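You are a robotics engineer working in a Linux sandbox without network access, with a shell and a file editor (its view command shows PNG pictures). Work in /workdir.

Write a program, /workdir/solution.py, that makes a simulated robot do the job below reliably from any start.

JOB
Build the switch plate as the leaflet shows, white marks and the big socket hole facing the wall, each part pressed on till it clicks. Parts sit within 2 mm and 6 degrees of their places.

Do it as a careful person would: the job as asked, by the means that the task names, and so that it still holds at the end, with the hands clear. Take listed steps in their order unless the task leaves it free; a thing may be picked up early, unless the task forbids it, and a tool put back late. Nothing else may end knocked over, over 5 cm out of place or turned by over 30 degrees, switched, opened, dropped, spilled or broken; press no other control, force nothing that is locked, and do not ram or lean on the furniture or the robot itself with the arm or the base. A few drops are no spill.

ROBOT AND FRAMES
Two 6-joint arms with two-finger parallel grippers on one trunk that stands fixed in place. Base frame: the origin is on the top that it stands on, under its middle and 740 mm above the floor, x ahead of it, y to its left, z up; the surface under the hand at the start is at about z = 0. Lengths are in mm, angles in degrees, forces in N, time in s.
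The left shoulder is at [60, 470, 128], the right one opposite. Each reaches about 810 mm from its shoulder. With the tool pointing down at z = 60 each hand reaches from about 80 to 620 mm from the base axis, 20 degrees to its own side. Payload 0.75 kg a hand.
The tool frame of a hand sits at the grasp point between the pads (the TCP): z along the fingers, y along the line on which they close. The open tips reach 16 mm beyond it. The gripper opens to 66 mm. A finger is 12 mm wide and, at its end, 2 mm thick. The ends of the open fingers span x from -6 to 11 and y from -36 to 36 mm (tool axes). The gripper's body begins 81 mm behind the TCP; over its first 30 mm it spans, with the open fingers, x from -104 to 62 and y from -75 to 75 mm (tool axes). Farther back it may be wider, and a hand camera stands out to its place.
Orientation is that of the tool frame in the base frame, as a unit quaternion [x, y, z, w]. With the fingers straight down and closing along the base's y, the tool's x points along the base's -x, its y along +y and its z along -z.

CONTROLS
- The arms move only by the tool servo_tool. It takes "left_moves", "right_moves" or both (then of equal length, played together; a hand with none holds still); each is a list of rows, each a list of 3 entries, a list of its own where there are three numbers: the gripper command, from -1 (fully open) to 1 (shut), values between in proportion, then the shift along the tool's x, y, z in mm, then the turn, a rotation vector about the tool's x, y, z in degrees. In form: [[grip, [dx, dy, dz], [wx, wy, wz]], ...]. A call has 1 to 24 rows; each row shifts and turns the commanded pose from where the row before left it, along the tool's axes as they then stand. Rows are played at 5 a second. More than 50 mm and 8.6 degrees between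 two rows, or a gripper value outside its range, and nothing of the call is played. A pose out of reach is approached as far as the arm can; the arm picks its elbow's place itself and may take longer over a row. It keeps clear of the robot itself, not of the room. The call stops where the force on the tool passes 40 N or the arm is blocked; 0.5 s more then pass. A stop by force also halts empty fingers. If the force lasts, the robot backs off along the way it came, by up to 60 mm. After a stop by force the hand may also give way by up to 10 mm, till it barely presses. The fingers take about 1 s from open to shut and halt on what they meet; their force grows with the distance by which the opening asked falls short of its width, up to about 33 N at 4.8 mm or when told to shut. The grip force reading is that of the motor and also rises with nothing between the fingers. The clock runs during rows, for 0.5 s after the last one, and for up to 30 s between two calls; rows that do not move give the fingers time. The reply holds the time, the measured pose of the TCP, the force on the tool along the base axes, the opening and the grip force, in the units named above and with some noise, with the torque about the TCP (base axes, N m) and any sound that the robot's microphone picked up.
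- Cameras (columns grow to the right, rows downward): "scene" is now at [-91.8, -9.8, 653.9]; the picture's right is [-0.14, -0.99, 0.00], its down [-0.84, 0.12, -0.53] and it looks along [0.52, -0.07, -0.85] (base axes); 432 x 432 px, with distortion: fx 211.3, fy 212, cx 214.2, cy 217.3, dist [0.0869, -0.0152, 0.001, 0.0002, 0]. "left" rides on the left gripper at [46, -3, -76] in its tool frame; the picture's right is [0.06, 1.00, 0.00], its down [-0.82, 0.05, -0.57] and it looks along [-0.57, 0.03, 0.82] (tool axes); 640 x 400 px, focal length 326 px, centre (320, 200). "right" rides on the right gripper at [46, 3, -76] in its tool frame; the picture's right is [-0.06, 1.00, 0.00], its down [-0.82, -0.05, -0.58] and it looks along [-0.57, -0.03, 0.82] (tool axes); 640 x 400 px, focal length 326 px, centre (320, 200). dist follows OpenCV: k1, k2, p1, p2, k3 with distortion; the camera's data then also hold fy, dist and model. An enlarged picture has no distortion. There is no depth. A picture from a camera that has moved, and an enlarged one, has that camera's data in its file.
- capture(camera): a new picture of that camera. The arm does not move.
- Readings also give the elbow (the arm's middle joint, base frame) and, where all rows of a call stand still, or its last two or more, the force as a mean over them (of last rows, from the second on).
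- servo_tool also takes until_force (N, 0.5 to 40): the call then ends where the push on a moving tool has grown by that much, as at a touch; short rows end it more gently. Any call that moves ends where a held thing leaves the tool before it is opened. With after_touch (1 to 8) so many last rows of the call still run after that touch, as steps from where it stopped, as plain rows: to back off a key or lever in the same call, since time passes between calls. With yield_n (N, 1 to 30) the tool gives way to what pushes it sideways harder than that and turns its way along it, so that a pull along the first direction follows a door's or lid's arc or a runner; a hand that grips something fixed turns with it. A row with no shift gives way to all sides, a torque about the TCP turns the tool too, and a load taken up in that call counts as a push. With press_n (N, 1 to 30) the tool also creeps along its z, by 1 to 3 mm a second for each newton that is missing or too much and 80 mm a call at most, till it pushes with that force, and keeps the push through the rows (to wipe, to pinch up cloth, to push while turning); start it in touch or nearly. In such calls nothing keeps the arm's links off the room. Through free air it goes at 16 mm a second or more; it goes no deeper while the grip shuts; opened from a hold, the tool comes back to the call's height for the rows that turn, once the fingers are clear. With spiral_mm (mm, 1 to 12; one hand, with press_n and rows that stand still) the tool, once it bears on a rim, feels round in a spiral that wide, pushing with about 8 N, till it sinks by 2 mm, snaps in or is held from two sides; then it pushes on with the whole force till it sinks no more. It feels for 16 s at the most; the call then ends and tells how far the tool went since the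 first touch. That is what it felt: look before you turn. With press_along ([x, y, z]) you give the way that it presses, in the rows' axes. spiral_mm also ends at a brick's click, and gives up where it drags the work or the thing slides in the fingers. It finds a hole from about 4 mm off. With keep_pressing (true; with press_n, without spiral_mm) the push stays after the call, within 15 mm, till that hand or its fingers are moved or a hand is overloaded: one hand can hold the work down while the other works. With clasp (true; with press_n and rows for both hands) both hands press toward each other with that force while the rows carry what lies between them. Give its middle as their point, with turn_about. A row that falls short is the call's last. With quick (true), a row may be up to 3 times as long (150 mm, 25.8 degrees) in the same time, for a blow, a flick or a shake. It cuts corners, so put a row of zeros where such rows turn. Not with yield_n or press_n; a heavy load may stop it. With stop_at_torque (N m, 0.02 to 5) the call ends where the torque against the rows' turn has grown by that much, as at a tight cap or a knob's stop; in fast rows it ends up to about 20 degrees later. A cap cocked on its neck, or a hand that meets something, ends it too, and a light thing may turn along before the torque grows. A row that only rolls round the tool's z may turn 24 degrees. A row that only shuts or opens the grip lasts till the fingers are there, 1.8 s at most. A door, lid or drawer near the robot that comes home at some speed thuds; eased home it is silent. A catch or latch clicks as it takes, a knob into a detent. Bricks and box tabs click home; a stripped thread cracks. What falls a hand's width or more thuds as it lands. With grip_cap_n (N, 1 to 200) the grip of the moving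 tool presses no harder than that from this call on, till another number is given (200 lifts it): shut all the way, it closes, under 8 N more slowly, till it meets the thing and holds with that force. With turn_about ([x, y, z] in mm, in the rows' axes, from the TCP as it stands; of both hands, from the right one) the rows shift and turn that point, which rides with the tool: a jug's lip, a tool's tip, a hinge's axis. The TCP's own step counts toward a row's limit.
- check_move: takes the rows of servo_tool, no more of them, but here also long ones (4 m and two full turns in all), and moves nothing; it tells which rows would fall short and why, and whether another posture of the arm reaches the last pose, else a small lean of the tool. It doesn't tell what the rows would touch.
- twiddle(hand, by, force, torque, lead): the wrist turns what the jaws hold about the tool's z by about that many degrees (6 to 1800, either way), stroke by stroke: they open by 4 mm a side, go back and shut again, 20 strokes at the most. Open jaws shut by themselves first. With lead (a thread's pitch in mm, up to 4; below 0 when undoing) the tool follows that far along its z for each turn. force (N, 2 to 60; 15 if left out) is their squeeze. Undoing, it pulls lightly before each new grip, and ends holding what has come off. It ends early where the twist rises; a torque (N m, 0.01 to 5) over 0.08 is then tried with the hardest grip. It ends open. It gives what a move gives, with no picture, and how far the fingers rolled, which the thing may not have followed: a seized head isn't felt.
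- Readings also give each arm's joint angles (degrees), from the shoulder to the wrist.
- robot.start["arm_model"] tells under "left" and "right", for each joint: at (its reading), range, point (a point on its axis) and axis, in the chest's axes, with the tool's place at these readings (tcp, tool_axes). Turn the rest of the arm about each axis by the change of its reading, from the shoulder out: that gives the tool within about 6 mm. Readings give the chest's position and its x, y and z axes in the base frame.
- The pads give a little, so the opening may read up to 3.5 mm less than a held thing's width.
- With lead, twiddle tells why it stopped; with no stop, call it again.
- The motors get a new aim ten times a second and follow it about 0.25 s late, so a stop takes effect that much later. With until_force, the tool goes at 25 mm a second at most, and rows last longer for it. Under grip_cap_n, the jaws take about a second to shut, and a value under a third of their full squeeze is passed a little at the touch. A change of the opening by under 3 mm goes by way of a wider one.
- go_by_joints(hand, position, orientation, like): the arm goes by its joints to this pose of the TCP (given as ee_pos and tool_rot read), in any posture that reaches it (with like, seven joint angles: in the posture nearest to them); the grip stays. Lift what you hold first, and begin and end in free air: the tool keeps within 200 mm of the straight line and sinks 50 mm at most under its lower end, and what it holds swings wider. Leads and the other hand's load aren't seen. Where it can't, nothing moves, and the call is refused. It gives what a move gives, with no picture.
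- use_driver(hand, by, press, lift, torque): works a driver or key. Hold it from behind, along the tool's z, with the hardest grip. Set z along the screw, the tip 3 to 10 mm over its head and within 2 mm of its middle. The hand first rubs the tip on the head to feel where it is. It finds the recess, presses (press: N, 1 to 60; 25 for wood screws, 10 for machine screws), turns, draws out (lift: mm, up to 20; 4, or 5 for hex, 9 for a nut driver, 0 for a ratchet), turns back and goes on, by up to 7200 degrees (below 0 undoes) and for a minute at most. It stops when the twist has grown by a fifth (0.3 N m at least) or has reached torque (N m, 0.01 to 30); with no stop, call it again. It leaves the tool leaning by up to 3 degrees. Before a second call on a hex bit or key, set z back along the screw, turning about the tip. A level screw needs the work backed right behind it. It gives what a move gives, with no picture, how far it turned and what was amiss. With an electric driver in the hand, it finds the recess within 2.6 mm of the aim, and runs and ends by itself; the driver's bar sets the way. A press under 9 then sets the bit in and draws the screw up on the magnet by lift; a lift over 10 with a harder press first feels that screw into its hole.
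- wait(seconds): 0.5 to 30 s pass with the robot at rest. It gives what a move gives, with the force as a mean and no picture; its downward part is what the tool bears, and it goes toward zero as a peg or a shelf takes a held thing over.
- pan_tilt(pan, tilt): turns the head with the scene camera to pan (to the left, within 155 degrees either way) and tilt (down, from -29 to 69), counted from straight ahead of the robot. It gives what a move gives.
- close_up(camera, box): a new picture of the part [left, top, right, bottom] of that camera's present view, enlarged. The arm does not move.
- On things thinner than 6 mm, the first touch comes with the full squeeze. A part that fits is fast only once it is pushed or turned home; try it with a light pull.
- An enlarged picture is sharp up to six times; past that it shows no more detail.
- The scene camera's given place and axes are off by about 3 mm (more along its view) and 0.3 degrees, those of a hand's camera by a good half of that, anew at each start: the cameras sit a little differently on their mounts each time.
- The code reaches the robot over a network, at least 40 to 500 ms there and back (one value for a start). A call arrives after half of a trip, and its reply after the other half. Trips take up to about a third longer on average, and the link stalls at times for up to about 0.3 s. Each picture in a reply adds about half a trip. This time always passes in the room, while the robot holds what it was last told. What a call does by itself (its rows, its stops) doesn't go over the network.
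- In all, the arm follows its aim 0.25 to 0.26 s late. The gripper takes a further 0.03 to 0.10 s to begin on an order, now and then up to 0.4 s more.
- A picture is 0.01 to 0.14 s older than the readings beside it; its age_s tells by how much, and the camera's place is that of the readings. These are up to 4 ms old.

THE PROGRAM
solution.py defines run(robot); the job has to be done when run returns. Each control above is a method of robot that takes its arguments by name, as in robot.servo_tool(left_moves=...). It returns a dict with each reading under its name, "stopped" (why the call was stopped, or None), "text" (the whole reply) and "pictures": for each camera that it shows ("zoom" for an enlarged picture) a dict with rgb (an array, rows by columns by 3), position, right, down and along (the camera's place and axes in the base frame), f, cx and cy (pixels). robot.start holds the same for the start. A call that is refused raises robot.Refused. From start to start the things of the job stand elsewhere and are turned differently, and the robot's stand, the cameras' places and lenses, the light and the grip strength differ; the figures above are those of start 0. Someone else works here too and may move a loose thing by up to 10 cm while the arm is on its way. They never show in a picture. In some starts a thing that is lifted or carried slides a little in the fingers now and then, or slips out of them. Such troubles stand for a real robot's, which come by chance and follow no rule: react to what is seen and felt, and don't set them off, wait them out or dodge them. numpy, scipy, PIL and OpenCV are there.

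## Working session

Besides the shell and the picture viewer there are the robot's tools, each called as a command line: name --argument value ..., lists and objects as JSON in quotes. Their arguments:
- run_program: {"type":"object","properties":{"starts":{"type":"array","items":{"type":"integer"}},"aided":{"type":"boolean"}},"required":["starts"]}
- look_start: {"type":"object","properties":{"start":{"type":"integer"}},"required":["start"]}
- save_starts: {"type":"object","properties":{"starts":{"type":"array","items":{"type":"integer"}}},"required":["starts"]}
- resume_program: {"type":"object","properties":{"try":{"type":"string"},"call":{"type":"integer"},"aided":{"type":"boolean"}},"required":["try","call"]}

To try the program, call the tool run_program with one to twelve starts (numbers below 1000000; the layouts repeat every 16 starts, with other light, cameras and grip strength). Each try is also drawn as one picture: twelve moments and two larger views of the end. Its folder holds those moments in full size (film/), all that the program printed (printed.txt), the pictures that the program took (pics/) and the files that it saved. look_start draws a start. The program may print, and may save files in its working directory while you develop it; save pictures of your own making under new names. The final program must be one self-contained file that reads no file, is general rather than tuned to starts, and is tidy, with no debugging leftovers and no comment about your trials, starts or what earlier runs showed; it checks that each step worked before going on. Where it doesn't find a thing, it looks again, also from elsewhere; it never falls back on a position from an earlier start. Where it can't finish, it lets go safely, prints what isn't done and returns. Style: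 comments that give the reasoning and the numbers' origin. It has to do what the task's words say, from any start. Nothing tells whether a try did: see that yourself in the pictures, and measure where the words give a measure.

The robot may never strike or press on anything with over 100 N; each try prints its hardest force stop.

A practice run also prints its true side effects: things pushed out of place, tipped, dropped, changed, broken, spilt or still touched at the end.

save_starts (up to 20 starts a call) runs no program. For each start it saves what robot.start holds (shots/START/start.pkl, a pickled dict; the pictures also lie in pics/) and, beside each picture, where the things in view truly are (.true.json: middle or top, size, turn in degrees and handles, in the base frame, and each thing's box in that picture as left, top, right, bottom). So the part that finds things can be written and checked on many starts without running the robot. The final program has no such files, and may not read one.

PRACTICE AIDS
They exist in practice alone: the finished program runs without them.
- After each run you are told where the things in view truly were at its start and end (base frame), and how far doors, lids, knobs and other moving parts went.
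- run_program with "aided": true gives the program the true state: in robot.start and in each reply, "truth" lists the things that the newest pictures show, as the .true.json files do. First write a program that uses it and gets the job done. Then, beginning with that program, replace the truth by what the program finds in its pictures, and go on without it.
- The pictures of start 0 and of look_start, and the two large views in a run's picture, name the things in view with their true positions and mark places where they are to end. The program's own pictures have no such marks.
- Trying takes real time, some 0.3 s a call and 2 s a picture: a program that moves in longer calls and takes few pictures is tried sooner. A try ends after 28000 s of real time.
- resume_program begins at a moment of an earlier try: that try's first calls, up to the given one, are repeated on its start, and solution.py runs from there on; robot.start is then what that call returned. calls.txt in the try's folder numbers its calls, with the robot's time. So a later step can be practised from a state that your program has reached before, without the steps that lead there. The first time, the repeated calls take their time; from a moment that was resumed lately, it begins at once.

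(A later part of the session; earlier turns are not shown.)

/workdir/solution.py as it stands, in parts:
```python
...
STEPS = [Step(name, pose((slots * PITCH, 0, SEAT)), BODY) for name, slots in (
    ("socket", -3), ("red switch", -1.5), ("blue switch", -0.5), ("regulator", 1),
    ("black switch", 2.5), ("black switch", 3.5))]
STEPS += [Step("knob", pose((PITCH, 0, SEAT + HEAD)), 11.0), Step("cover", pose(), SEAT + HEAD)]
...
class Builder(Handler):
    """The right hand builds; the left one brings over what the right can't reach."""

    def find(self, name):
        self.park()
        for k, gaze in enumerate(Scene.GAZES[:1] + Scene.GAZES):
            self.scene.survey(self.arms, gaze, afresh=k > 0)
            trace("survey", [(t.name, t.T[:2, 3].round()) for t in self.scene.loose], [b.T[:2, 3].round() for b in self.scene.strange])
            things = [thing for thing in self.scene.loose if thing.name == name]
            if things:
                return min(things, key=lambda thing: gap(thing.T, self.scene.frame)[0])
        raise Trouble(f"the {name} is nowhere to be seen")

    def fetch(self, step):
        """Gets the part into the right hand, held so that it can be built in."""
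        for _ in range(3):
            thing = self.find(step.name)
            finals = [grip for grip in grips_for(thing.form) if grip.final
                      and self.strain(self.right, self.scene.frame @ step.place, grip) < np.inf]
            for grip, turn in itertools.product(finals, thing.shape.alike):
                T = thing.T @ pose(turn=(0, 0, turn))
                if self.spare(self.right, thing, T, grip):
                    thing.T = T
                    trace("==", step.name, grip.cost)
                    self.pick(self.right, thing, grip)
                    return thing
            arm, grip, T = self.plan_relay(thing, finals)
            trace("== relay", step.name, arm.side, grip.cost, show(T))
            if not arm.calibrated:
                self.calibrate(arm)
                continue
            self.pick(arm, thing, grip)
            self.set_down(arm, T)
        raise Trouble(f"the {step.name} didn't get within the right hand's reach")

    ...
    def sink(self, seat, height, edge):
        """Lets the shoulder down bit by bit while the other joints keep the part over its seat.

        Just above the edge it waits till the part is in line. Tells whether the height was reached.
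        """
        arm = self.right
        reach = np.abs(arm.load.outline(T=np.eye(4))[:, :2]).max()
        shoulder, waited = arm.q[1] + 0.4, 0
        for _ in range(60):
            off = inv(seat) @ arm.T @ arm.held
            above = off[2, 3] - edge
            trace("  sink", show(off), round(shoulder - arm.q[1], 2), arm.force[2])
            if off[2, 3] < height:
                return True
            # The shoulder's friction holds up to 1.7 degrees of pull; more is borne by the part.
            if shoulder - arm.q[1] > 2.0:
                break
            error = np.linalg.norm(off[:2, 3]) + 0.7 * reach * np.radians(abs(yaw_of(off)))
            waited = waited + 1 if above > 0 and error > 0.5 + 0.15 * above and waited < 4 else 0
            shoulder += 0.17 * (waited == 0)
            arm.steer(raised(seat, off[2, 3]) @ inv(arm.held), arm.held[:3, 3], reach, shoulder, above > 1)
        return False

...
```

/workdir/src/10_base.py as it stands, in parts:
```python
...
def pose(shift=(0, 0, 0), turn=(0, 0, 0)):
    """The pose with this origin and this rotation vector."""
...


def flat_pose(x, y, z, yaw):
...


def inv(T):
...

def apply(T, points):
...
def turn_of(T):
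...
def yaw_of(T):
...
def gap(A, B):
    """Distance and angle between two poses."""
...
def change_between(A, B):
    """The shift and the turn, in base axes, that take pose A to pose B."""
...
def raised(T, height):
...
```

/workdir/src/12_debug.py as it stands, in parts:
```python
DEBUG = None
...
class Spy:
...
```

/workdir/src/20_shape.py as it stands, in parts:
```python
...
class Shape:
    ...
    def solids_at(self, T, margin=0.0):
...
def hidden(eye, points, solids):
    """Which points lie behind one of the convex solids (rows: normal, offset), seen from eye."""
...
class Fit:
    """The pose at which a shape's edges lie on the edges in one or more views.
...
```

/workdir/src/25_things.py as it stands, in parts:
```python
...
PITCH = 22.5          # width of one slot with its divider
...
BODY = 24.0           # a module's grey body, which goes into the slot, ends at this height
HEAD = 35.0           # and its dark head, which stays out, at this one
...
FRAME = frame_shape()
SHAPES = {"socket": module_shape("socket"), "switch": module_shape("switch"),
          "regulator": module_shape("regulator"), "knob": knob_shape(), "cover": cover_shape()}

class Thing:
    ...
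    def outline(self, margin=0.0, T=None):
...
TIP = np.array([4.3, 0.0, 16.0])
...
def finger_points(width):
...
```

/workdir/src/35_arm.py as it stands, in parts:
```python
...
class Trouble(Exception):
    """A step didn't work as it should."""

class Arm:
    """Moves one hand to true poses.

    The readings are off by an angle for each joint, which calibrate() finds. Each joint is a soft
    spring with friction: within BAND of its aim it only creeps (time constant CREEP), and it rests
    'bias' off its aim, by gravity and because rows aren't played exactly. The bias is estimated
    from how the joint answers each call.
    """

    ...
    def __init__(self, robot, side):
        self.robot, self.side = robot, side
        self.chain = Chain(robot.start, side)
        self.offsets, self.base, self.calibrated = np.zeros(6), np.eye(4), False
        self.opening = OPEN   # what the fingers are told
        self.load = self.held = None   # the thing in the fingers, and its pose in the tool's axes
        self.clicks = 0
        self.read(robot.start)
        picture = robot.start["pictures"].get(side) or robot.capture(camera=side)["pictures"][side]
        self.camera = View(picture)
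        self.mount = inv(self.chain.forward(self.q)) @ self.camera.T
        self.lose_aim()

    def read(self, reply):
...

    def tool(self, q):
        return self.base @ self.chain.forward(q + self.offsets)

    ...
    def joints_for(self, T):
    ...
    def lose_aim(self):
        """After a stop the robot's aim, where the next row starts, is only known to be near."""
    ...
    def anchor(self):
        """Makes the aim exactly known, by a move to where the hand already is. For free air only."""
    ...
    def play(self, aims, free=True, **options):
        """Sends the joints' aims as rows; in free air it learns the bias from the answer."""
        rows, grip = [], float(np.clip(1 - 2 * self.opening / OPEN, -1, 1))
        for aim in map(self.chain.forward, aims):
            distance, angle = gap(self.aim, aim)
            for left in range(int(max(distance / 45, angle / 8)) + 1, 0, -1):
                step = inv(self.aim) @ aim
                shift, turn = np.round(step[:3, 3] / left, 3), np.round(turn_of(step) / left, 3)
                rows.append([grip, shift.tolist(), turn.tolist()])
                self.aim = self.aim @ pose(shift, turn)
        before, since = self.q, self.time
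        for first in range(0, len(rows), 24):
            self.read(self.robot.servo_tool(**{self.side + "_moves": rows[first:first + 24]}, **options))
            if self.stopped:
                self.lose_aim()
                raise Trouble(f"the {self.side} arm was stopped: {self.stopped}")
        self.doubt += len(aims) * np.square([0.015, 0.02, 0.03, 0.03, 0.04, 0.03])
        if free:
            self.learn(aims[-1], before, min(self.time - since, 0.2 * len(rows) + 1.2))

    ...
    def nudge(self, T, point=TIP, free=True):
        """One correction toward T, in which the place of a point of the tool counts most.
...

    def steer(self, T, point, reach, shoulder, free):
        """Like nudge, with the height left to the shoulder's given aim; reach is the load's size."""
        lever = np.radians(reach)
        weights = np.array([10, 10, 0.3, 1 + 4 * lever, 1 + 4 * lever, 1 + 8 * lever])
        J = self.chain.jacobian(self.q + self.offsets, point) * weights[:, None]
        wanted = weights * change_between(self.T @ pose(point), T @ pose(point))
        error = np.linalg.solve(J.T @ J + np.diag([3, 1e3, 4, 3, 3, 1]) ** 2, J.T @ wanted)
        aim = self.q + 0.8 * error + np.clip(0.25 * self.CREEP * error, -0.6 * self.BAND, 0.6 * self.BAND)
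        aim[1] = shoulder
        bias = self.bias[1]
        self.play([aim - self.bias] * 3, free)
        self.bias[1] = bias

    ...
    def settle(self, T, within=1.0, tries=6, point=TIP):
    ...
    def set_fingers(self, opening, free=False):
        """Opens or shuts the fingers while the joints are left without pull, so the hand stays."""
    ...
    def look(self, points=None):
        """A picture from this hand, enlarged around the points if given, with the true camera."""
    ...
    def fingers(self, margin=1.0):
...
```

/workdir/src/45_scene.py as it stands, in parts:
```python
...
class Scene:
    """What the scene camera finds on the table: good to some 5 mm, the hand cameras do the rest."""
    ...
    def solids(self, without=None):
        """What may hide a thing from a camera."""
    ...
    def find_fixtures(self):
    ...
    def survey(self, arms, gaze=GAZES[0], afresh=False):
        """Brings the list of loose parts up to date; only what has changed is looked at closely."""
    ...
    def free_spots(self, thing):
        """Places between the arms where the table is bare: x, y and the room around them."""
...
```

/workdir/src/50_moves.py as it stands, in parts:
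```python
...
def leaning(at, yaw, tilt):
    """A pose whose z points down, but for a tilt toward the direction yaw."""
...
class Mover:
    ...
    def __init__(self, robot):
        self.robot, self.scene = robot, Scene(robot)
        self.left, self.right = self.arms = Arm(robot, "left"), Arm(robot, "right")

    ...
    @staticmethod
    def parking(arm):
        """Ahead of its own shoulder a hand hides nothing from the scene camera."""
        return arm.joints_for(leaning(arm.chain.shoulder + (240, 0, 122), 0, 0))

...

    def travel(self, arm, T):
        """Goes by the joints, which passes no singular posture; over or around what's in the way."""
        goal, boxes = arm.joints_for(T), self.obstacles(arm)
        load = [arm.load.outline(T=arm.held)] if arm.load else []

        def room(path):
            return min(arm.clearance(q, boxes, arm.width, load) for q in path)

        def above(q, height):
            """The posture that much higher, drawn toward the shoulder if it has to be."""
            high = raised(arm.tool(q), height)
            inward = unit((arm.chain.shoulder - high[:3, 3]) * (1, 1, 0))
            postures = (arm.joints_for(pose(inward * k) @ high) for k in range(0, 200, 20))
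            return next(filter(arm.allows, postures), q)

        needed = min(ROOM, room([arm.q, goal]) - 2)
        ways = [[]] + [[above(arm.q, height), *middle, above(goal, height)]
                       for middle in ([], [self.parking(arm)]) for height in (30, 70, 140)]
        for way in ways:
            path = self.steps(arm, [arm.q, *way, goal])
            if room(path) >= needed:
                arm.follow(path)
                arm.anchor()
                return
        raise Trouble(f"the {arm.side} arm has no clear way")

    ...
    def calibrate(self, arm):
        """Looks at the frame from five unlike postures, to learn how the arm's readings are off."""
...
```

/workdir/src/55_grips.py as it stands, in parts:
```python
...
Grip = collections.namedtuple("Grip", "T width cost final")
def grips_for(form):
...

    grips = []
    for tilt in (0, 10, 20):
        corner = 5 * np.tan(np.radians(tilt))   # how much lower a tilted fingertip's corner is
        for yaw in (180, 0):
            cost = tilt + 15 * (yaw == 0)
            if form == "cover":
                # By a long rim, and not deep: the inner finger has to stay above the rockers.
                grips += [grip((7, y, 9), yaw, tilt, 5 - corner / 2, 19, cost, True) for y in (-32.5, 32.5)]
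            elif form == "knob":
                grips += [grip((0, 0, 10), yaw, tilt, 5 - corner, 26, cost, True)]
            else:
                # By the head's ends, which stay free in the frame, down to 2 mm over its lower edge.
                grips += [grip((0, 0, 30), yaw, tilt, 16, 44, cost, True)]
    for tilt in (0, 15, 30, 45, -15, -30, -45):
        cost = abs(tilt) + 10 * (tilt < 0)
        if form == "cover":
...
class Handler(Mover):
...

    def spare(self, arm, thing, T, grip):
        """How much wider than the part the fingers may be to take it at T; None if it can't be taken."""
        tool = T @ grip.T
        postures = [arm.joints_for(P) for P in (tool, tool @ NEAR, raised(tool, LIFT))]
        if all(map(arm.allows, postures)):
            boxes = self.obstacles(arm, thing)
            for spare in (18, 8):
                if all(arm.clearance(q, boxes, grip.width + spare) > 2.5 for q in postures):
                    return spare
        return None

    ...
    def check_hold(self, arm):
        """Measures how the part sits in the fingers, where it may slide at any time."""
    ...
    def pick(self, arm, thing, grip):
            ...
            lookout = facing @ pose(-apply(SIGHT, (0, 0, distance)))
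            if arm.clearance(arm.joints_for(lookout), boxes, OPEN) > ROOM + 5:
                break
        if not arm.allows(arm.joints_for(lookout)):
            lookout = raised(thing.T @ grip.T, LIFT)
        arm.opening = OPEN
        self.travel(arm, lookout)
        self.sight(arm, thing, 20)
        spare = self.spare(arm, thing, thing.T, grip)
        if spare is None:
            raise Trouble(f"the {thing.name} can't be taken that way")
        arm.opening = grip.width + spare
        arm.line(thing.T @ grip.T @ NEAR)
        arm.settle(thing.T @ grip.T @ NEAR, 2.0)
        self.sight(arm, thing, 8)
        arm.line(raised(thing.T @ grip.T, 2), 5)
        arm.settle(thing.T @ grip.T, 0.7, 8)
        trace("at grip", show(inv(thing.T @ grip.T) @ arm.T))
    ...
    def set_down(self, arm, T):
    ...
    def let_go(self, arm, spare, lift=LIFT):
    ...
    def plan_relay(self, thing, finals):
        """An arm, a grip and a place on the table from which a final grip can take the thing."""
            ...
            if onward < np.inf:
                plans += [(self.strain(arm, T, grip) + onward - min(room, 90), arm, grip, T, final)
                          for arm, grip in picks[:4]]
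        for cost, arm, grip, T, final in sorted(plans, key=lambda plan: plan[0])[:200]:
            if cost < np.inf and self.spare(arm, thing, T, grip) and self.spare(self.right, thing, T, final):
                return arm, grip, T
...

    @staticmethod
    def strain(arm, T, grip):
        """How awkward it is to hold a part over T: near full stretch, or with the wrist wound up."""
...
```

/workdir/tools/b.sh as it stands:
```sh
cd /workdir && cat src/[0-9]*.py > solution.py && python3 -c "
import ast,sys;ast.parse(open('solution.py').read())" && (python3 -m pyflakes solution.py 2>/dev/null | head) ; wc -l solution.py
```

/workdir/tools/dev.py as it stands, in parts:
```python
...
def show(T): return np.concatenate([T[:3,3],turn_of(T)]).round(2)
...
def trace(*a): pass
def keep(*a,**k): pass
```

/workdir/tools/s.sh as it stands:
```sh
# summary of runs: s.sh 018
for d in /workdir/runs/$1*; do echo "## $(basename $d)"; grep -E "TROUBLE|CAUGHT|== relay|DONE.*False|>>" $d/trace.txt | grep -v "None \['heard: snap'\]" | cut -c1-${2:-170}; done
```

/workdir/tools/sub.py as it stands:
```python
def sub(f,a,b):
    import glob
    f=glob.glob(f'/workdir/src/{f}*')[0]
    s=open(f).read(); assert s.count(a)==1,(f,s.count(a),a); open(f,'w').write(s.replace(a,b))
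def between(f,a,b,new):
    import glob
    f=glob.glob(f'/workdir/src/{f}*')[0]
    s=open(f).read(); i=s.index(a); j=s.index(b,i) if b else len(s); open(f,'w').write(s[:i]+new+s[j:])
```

View /workdir/out/a.png

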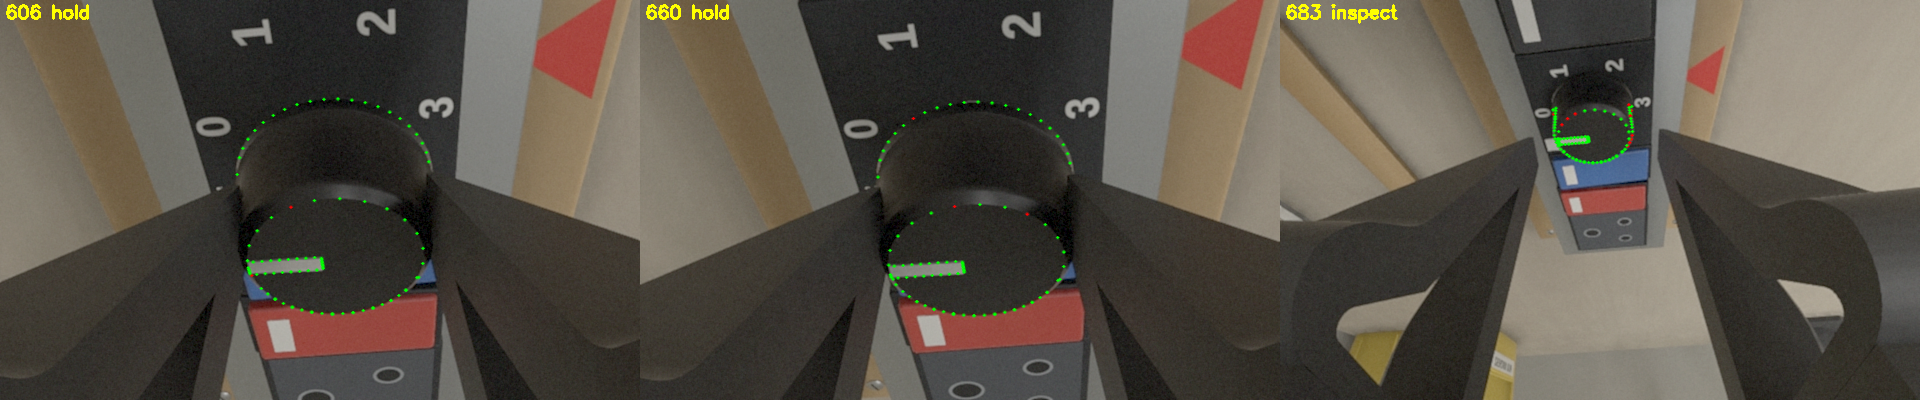

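```bash
cd /workdir && cat > src/60_job.py <<'E'

# ---------------------------------------------------------------- building

# The leaflet's steps: each part and where it ends, in the frame's axes. Socket and regulator take
# two slots each, a switch takes one; the knob goes on the regulator, the cover over everything.
SEAT = -22.0   # a module's foot when it is home
STEPS = [(name, pose((slots * PITCH, 0, SEAT))) for name, slots in (
    ("socket", -3), ("red switch", -1.5), ("blue switch", -0.5), ("regulator", 1),
    ("black switch", 2.5), ("black switch", 3.5))]
STEPS += [("knob", pose((PITCH, 0, SEAT + HEAD))), ("cover", pose())]

# How a part goes on. Heights over its seat: where it clears the other parts, where it meets what it
# has to fit, and where it is let go because the fingers have no room to go on. Then the height of
# its top, and how far apart the fingertips press on that.
Fitting = collections.namedtuple("Fitting", "clear rim release top span")
MODULE = Fitting(39, BODY, 16, HEAD, 30)
FITTINGS = {"socket": MODULE, "regulator": MODULE, "switch": MODULE._replace(top=37),
            "knob": Fitting(19, 11, 6, 16, 10), "cover": Fitting(24, 13, 12.5, 9, 62)}

# A part finds its way in from about 1 mm off; if it catches, the next tries aim around the first.
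AIMS = [(0, 0), (0.8, 0), (-0.8, 0), (0, -0.8), (0, 0.8), (0, 0),
        (1.2, -1.2), (-1.2, 1.2), (1.2, 1.2), (-1.2, -1.2)]


class Builder(Handler):
    """The right hand builds; the left one brings over what the right can't reach."""

    def __init__(self, robot):
        super().__init__(robot)
        self.frame = None   # as the right hand last saw it, which cancels that arm's own errors

    def get_ready(self):
        self.park()
        if self.scene.frame is None:
            self.scene.find_fixtures()
            self.frame = self.scene.frame
        if not self.right.calibrated:
            self.scene.survey(self.arms)
            self.calibrate(self.right)

    def find(self, name):
        """Looks for a loose part; if need be with the head turned and the arms standing elsewhere."""
        for k, gaze in enumerate(Scene.GAZES[:1] + Scene.GAZES):
            self.park(aside=k % 2)
            self.scene.survey(self.arms, gaze, afresh=k > 0)
            trace("survey", [(t.name, *t.T[:2, 3].round().tolist()) for t in self.scene.loose], [b.T[:2, 3].round().tolist() for b in self.scene.strange])
            things = [thing for thing in self.scene.loose if thing.name == name]
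            if things:
                return min(things, key=lambda thing: gap(thing.T, self.frame)[0])
        raise Trouble(f"the {name} is nowhere to be seen")

    def fetch(self, name, place):
        """Gets the part into the right hand, held so that it can be built in."""
        for _ in range(6):
            thing = self.find(name)
            finals = [grip for grip in grips_for(thing.form)
                      if grip.final and self.strain(self.right, self.frame @ place, grip) < np.inf]
            for grip, turn in itertools.product(finals, thing.shape.alike):
                T = thing.T @ pose(turn=(0, 0, turn))
                if self.spare(self.right, thing, T, grip):
                    thing.T = T
                    trace("==", name, grip.cost)
                    self.pick(self.right, thing, grip)
                    return thing
            arm, grip, T = self.plan_relay(thing, finals)
            trace("== relay", name, arm.side, grip.cost, show(T))
            if arm.calibrated:
                self.pick(arm, thing, grip)
                self.set_down(arm, T)
            else:
                self.calibrate(arm)
        raise Trouble(f"the {name} didn't get within the right hand's reach")

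    def see_frame(self, blockers=()):
        """Renews the frame's place, unless too much of it is hidden."""
        view = self.right.look()
        blockers = [*blockers, *self.right.fingers(), *self.scene.solids()]
        fit = Fit([view], FRAME, self.frame, (2, 2, 2, 0.4, 0.4, 0.4), (3, 2, 1, 0.5), blockers)
        keep("seat", view, ("frame", fit.T), blockers=blockers); trace("seat", fit.share, fit.count, show(inv(self.scene.frame) @ fit.T))
        if fit.share > 0.6 and fit.count > 15:
            self.frame = fit.T

    def take_aim(self, place):
        arm = self.right
        self.check_hold(arm)
        self.see_frame(arm.load.shape.solids_at(arm.T @ arm.held, 0.5))
        trace("REL", show(inv(self.frame @ place) @ arm.T @ arm.held))
        return self.frame @ place

    def engage(self, place, fitting):
        """Lowers the held part into its place as far as the fingers can go along."""
        arm = self.right
        self.travel(arm, raised(self.frame @ place @ inv(arm.held), fitting.clear + 25))
        for aim in AIMS:
            aimed = place @ pose((*aim, 0))
            seat = self.take_aim(aimed)
            arm.line(raised(seat @ inv(arm.held), fitting.clear + 4), 6)
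            if (self.sink(seat, fitting.rim + 5, fitting.clear)
                    and self.sink(self.take_aim(aimed), fitting.release, fitting.rim)):
                # Had it caught and slid up between the fingers, the hand would have sunk as well.
                self.check_hold(arm)
                trace("ENGAGED", show(inv(self.frame @ place) @ arm.T @ arm.held))
                if (inv(seat) @ arm.T @ arm.held)[2, 3] < fitting.release + 2.5:
                    return
            trace("CAUGHT", arm.load.name, aim)
            height = (inv(seat) @ arm.T @ arm.held)[2, 3]
            arm.line(raised(arm.T, fitting.clear + 8 - height), 4, free=False)
            arm.anchor()
        raise Trouble(f"the {arm.load.name} doesn't go in")

    def sink(self, seat, height, edge):
        """Lets the shoulder down bit by bit while the other joints keep the part over its seat.

        Above the edge it pauses while the part is out of line. Tells whether it got to the height.
        """
        arm = self.right
        reach = np.abs(arm.load.outline(T=np.eye(4))[:, :2]).max()
        shoulder, pauses = arm.q[1] + 0.4, 0
        for _ in range(60):
            off = inv(seat) @ arm.T @ arm.held
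            above = off[2, 3] - edge
            trace("  sink", show(off), round(shoulder - arm.q[1], 2), arm.force[2])
            if off[2, 3] < height:
                return True
            # The shoulder's friction holds up to 1.7 degrees of pull; more is borne by the part.
            if shoulder - arm.q[1] > 2.0:
                break
            error = np.linalg.norm(off[:2, 3]) + 0.7 * reach * np.radians(abs(yaw_of(off)))
            pauses = pauses + 1 if above > 0 and error > 0.5 + 0.15 * above and pauses < 4 else 0
            if not pauses:
                shoulder += 0.17   # 1.4 mm at the hand
            arm.steer(raised(seat, off[2, 3]) @ inv(arm.held), reach, shoulder, free=above > 1)
        return False

    def inspect(self, thing, place, heights):
        """How a part that was let go stands, measured from its seat; None if it isn't seen there."""
        arm = self.right
        self.see_frame(thing.shape.solids_at(raised(self.frame @ place, max(heights)), 3))
        seat = self.frame @ place
        view = arm.look(thing.outline(max(heights) + 5, seat))
        blockers = arm.fingers() + self.scene.solids(thing) + FRAME.solids_at(self.frame)
        fit = max((Fit([view], thing.shape, raised(seat, height), (2, 2, 3, 3, 3, 6),
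                       (2.5, 1.5, 1, 0.5), blockers) for height in heights), key=lambda fit: fit.share)
        keep("inspect", view, (thing.form, fit.T), blockers=blockers); trace("inspect", thing.name, fit.share, show(inv(seat) @ fit.T))
        return inv(seat) @ fit.T if fit.share > 0.6 else None

    def align_knob(self, knob, place):
        """Nothing guides the round knob's mark to the wall, and letting go may turn it a little."""
        arm = self.right
        for _ in range(3):
            off = self.inspect(knob, place, (0, 3, 6))
            if off is None or abs(yaw_of(off)) < 2.5:
                return
            T = self.frame @ place @ pose(off[:3, 3])
            tool = T @ pose((0, 0, 6)) @ pose(turn=turn_of(inv(T) @ arm.T)) @ pose(-TIP)
            arm.opening = 38
            arm.line(raised(tool, 3), 5)
            arm.settle(tool, 0.5, 10)
            arm.set_fingers(0)
            goal = T @ pose(turn=(0, 0, -yaw_of(off))) @ inv(T) @ arm.T
            for _ in range(3):
                arm.nudge(goal, free=False)
            trace("TWISTED", show(inv(goal) @ arm.T))
            self.let_go(arm, 12, 30)

    def press(self, thing):
        """Presses a part home with both fingertips, harder and harder till it clicks.

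        Fingers that gripped it would lever it out of its catch again. Tells whether it is down.
        """
        arm, fitting = self.right, FITTINGS[thing.form]
        seat = self.frame @ inv(self.scene.frame) @ thing.T
        touches = [Grip(leaning((0, 0, fitting.top), yaw, tilt) @ pose(-TIP), 0, tilt, True)
                   for yaw in (180, 0) for tilt in (0, 10, 20)]
        tool = seat @ min(touches, key=lambda touch: self.strain(arm, seat, touch)
                          + 0.2 * gap(seat @ touch.T, arm.T)[1]).T

        def height():
            return apply(inv(seat) @ arm.T, finger_points(arm.width))[:, 2].min() - fitting.top

        arm.opening = fitting.span
        self.travel(arm, raised(tool, fitting.clear + 12))
        arm.line(raised(tool, fitting.release + 6), 6)
        arm.settle(raised(tool, fitting.release + 4), 0.8)
        latched, push = self.robot.latched, 6
        for _ in range(24):
            before = height()
            arm.push(raised(tool, arm.T[2, 3] - tool[2, 3]), push)
            trace("  press", push, height(), change_between(tool @ pose(TIP), arm.T @ pose(TIP)), arm.force)
            if self.robot.latched > latched and height() < 3:
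                break
            # Parts click at up to 25 N, and the arm would stop at 40. The joints' friction takes
            # about half of the push, so the limit goes by the force that is read.
            if before - height() < 2 and arm.force[2] < 28:
                push += 3
        down = height() < 3
        trace("PRESSED", thing.name, height(), push, arm.force[2], self.robot.latched - latched)
        arm.push(arm.T, 0)
        arm.line(raised(arm.T, 40), 8, free=False)
        return down

    def build(self, name, place):
        thing = self.fetch(name, place)
        self.engage(place, FITTINGS[thing.form])
        self.let_go(self.right, 7, 40)
        thing.T = self.scene.frame @ place
        if thing.form == "knob":
            self.align_knob(thing, place)
        if not (self.press(thing) or self.press(thing)):
            raise Trouble(f"the {name} doesn't go home")
        self.scene.built.append(thing)
        # A click is missing if this part hasn't caught, or if another has popped out meanwhile.
        for other in reversed(self.scene.built):
            if self.robot.latched < len(self.scene.built):
                self.press(other)
        off = self.inspect(thing, place, (0, 3))
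        trace("DONE", name, self.robot.latched == len(self.scene.built), None if off is None else show(off))

    def recover(self):
        """Leaves both hands empty and off the work; what one still holds goes back on the table."""
        for arm in self.arms:
            arm.read(self.robot.wait(seconds=1))
            if arm.load:
                arm.line(raised(arm.T, max(0, 130 - arm.T[2, 3])), 6, free=False)
                self.set_down(arm, self.resting_place(arm))
            elif arm.T[2, 3] < 130:
                self.let_go(arm, 7)


def run(robot):
    robot = Spy(robot)  # DEBUG
    builder = Builder(robot)
    builder.get_ready()
    for name, place in STEPS:
        for _ in range(5):
            try:
                builder.build(name, place)
                break
            except Trouble as trouble:
                trace("TROUBLE", trouble)
                print(trouble)
                builder.recover()
        else:
            break
    builder.park()
E
cat > /tmp/e.py <<'E'
exec(open('/workdir/tools/sub.py').read())
sub('35',"""        self.clicks = 0
""","")
between('35',"        heard = ","    def tool(","        self.reply = reply  # DEBUG\n\n")
sub('35','''class Arm:''','''class Listener:
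    """Passes calls on to the robot, and keeps count of the latched parts by the sounds it hears."""

    def __init__(self, robot):
        self.robot, self.start, self.Refused = robot, robot.start, robot.Refused
        self.latched = 0

    def __getattr__(self, control):
        def call(**arguments):
            reply = getattr(self.robot, control)(**arguments)
            for line in reply.get("text", "").splitlines():
                if line.startswith("heard"):
                    self.latched += line.count("snap") + line.count("click") - line.count("pop")
            return reply

        return call


class Arm:''')
sub('35','''                raise Trouble(f"the {self.side} arm was stopped: {self.stopped}")
''','''                raise Trouble(f"the {self.side} arm was stopped: {self.stopped}")
''')
sub('35','''            if self.stopped:
                self.lose_aim()''','''            if self.load and self.width < 12:   # no part is held by less than 19 mm
                lost, self.load = self.load, None
                self.lose_aim()
                raise Trouble(f"the {lost.name} has slipped out of the fingers")
            if self.stopped:
                self.lose_aim()''')
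sub('35',"""    def steer(self, T, point, reach, shoulder, free):""","""    def steer(self, T, reach, shoulder, free):""")
sub('35',"""        lever = np.radians(reach)
""","""        point, lever = self.held[:3, 3], np.radians(reach)
""")
sub('50',"""        self.robot, self.scene = robot, Scene(robot)
        self.left, self.right = self.arms = Arm(robot, "left"), Arm(robot, "right")""","""        self.robot = Listener(robot)
        self.scene = Scene(self.robot)
        self.left, self.right = self.arms = Arm(self.robot, "left"), Arm(self.robot, "right")""")
between('50',"    def parking","    def travel",'''    def parking(arm, aside=False):
        """Ahead of its own shoulder a hand hides little from the scene camera; aside, other things."""
        inward = -130 * aside * np.sign(arm.chain.shoulder[1])
        return arm.joints_for(leaning(arm.chain.shoulder + (240, inward, 122), 0, 0))

    def park(self, aside=False):
        """Parks both hands, the one farther out first."""
        goals = {arm: self.parking(arm, aside) for arm in self.arms}
        for arm in sorted(goals, key=lambda arm: -abs(arm.q[0])):
            if np.abs(arm.q - goals[arm]).max() > 6:
                self.travel(arm, arm.tool(goals[arm]))

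''')
sub('55',"""        tool = T @ grip.T
        postures""","""        # Heights are seen to some 3 mm only, and nothing stands lower than the table.
        tool = raised(T, max(0, -thing.outline(T=T)[:, 2].min())) @ grip.T
        postures""")
sub('55',"""> 2.5 for q in postures""","""> margin for q in postures""")
sub('55',"""    def spare(self, arm, thing, T, grip):""","""    def spare(self, arm, thing, T, grip, margin=2.0):""")
sub('55',"""        spare = self.spare(arm, thing, thing.T, grip)
""","""        spare = self.spare(arm, thing, thing.T, grip) or self.spare(arm, thing, thing.T, grip, -1)
""")
sub('55',"""grip((7, y, 9), yaw, tilt, 5 - corner / 2, 19, cost, True)""","""grip((7, y, 9), yaw, tilt, 6.5 - corner / 2, 19, cost, True)""")
sub('55',"""    @staticmethod
    def strain""",'''    def resting_place(self, arm):
        """Where the part in the hand can stand on the table."""
        grip = Grip(inv(arm.held), arm.width, 0, False)
        for (x, y, _), yaw in itertools.product(self.scene.free_spots(arm.load), range(0, 360, 20)):
            if self.spare(arm, arm.load, flat_pose(x, y, 0, yaw), grip, -1):
                return flat_pose(x, y, 0, yaw)
        raise Trouble(f"there is no room to set the {arm.load.name} down")

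    @staticmethod
    def strain''')
E
python3 /tmp/e.py; sh tools/b.sh
```

```text
1650 solution.py
```

run_program --starts '[9,10,11,12]' --aided true

```text
start 9: the program ran to its end; ended at 1010 s after 819 calls; force stops 0; side effects: none; picture: runs/019_start9/film.png
truly, at the start (base frame, mm): socket module middle [53.0, -112.0, 18.0], turned -93.0 degrees; red switch module middle [91.0, -267.0, 19.0], turned 103.0 degrees; blue switch module middle [222.0, 107.0, 19.0], turned 45.0 degrees; fan regulator module middle [120.0, -186.0, 23.0], turned 35.0 degrees; black switch module middle [113.0, 27.0, 19.0], turned 119.0 degrees; black switch module middle [295.0, -301.0, 19.0], turned 38.0 degrees; fan knob middle [391.0, 182.0, 8.0], turned 26.0 degrees; cover plate middle [374.0, -21.0, 19.0], turned -79.0 degrees; cover rest middle [376.0, -91.0, 8.0], turned -91.0 degrees; switch plate leaflet middle [582.0, -84.0, 133.0], turned -91.0 degrees; parts bin middle [570.0, 400.0, 63.0], turned -90.0 degrees
truly, at the end (base frame, mm): socket module middle [240.0, -32.0, 40.0], turned -90.0 degrees; red switch module middle [240.0, -66.0, 41.0], turned -90.0 degrees; blue switch module middle [240.0, -89.0, 40.0], turned -90.0 degrees; fan regulator module middle [240.0, -122.0, 45.0], turned -90.0 degrees; black switch module middle [240.0, -156.0, 41.0], turned -90.0 degrees; black switch module middle [240.0, -176.0, 60.0], turned -90.0 degrees; fan knob middle [391.0, 182.0, 8.0], turned 26.0 degrees; cover plate middle [374.0, -21.0, 19.0], turned -79.0 degrees; parts bin middle [570.0, 400.0, 63.0], turned -90.0 degrees; insulating tape middle [570.0, -550.0, 10.0], turned -90.0 degrees
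the black switch doesn't go home
the black switch is nowhere to be seen
the black switch is nowhere to be seen
the black switch is nowhere to be seen
the black switch is nowhere to be seen

start 10: the program ran to its end; ended at 809 s after 661 calls; force stops 1, the hardest at 40 N; side effects: none; picture: runs/019_start10/film.png
truly, at the start (base frame, mm): socket module middle [480.0, 308.0, 18.0], turned -50.0 degrees; red switch module middle [432.0, -330.0, 19.0], turned -170.0 degrees; blue switch module middle [307.0, 183.0, 19.0], turned 154.0 degrees; fan regulator module middle [368.0, -416.0, 23.0], turned 96.0 degrees; black switch module middle [425.0, 151.0, 19.0], turned 166.0 degrees; black switch module middle [210.0, -482.0, 19.0], turned -18.0 degrees; fan knob middle [215.0, 207.0, 8.0], turned -79.0 degrees; cover plate middle [476.0, -29.0, 21.0], turned -82.0 degrees; insulating tape middle [670.0, -550.0, 10.0], turned -90.0 degrees; parts bin middle [670.0, 400.0, 63.0], turned -90.0 degrees
truly, at the end (base frame, mm): socket module middle [340.0, -32.0, 40.0], turned -90.0 degrees; red switch module middle [340.0, -66.0, 42.0], turned -90.0 degrees; blue switch module middle [338.0, -89.0, 54.0], turned -90.0 degrees; fan regulator module middle [368.0, -416.0, 23.0], turned 96.0 degrees; black switch module middle [425.0, 151.0, 19.0], turned 166.0 degrees; black switch module middle [210.0, -482.0, 19.0], turned -18.0 degrees; fan knob middle [215.0, 207.0, 8.0], turned -79.0 degrees; cover plate middle [476.0, -29.0, 21.0], turned -82.0 degrees; parts bin middle [670.0, 400.0, 63.0], turned -90.0 degrees; insulating tape middle [670.0, -550.0, 10.0], turned -90.0 degrees
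the right arm was stopped: stopped in row 4 (right hand): the force on the tool passed its limit at 40 N (the readings are from after the stop); the commanded pose is now the measured one
the blue switch is nowhere to be seen
the blue switch is nowhere to be seen
the blue switch is nowhere to be seen
the blue switch is nowhere to be seen

start 11: the program ran to its end; ended at 723 s after 571 calls; force stops 0; side effects: none; picture: runs/019_start11/film.png
truly, at the start (base frame, mm): socket module middle [417.0, 120.0, 18.0], turned 7.0 degrees; red switch module middle [264.0, -69.0, 19.0], turned 95.0 degrees; blue switch module middle [179.0, 51.0, 19.0], turned -66.0 degrees; fan regulator module middle [341.0, -500.0, 23.0], turned -172.0 degrees; black switch module middle [227.0, -129.0, 19.0], turned -159.0 degrees; black switch module middle [221.0, -317.0, 19.0], turned 158.0 degrees; fan knob middle [296.0, 45.0, 8.0], turned -98.0 degrees; cover plate middle [407.0, -330.0, 12.0], turned -14.0 degrees; cover rest middle [522.0, -147.0, 8.0], turned -90.0 degrees; switch plate leaflet middle [702.0, -93.0, 133.0], turned -88.0 degrees
truly, at the end (base frame, mm): socket module middle [390.0, -82.0, 40.0], turned -90.0 degrees; red switch module middle [388.0, -116.0, 54.0], turned -90.0 degrees; blue switch module middle [179.0, 51.0, 19.0], turned -66.0 degrees; fan regulator module middle [341.0, -500.0, 23.0], turned -172.0 degrees; black switch module middle [227.0, -129.0, 19.0], turned -159.0 degrees; black switch module middle [221.0, -317.0, 19.0], turned 158.0 degrees; fan knob middle [296.0, 45.0, 8.0], turned -98.0 degrees; cover plate middle [407.0, -330.0, 12.0], turned -14.0 degrees
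the socket isn't where it was
the red switch doesn't go home
the red switch is nowhere to be seen
the red switch is nowhere to be seen
the red switch is nowhere to be seen
the red switch is nowhere to be seen

start 12: the program ran to its end; ended at 1065 s after 811 calls; force stops 0; side effects: none; picture: runs/019_start12/film.png
truly, at the start (base frame, mm): socket module middle [307.0, 136.0, 18.0], turned -19.0 degrees; red switch module middle [156.0, -201.0, 19.0], turned 45.0 degrees; blue switch module middle [408.0, 125.0, 19.0], turned -72.0 degrees; fan regulator module middle [111.0, -120.0, 23.0], turned -76.0 degrees; black switch module middle [49.0, 249.0, 19.0], turned -163.0 degrees; black switch module middle [462.0, -268.0, 19.0], turned -15.0 degrees; fan knob middle [114.0, 307.0, 8.0], turned 97.0 degrees; cover plate middle [350.0, -98.0, 15.0], turned 88.0 degrees; insulating tape middle [570.0, -500.0, 10.0], turned -90.0 degrees; parts bin middle [570.0, 450.0, 63.0], turned -90.0 degrees
truly, at the end (base frame, mm): socket module middle [240.0, 18.0, 40.0], turned -90.0 degrees; red switch module middle [240.0, -16.0, 41.0], turned -90.0 degrees; blue switch module middle [240.0, -39.0, 41.0], turned -90.0 degrees; fan regulator module middle [240.0, -72.0, 45.0], turned -90.0 degrees; black switch module middle [240.0, -129.0, 41.0], turned -90.0 degrees; black switch module middle [240.0, -106.0, 41.0], turned -90.0 degrees; fan knob middle [240.0, -72.0, 66.0], turned -91.0 degrees; cover plate middle [240.0, -50.0, 51.0], turned -90.0 degrees; parts bin middle [570.0, 450.0, 63.0], turned -90.0 degrees; insulating tape middle [570.0, -500.0, 10.0], turned -90.0 degrees
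the black switch isn't where it was
```

```bash
cd /workdir && ls src tools && wc -l src/*.py
```

```text
src:
10_base.py
12_debug.py
15_box.py
20_shape.py
25_things.py
30_chain.py
32_bulk.py
35_arm.py
45_scene.py
50_moves.py
55_grips.py
60_job.py

tools:
arm1.py
arm2.py
arm3.py
arm4.py
arm5.py
arm6.py
arm7.py
arm8.py
arm9.py
b.sh
dev.py
fake.py
g.py
geo_fing.py
geo_frame.py
geo_parts.py
overview.py
s.sh
sub.py
t.sh
t_scene.py
  139 src/10_base.py
   22 src/12_debug.py
   20 src/15_box.py
  246 src/20_shape.py
  158 src/25_things.py
   57 src/30_chain.py
    8 src/32_bulk.py
  256 src/35_arm.py
  198 src/45_scene.py
  123 src/50_moves.py
  178 src/55_grips.py
  245 src/60_job.py
 1650 total
```

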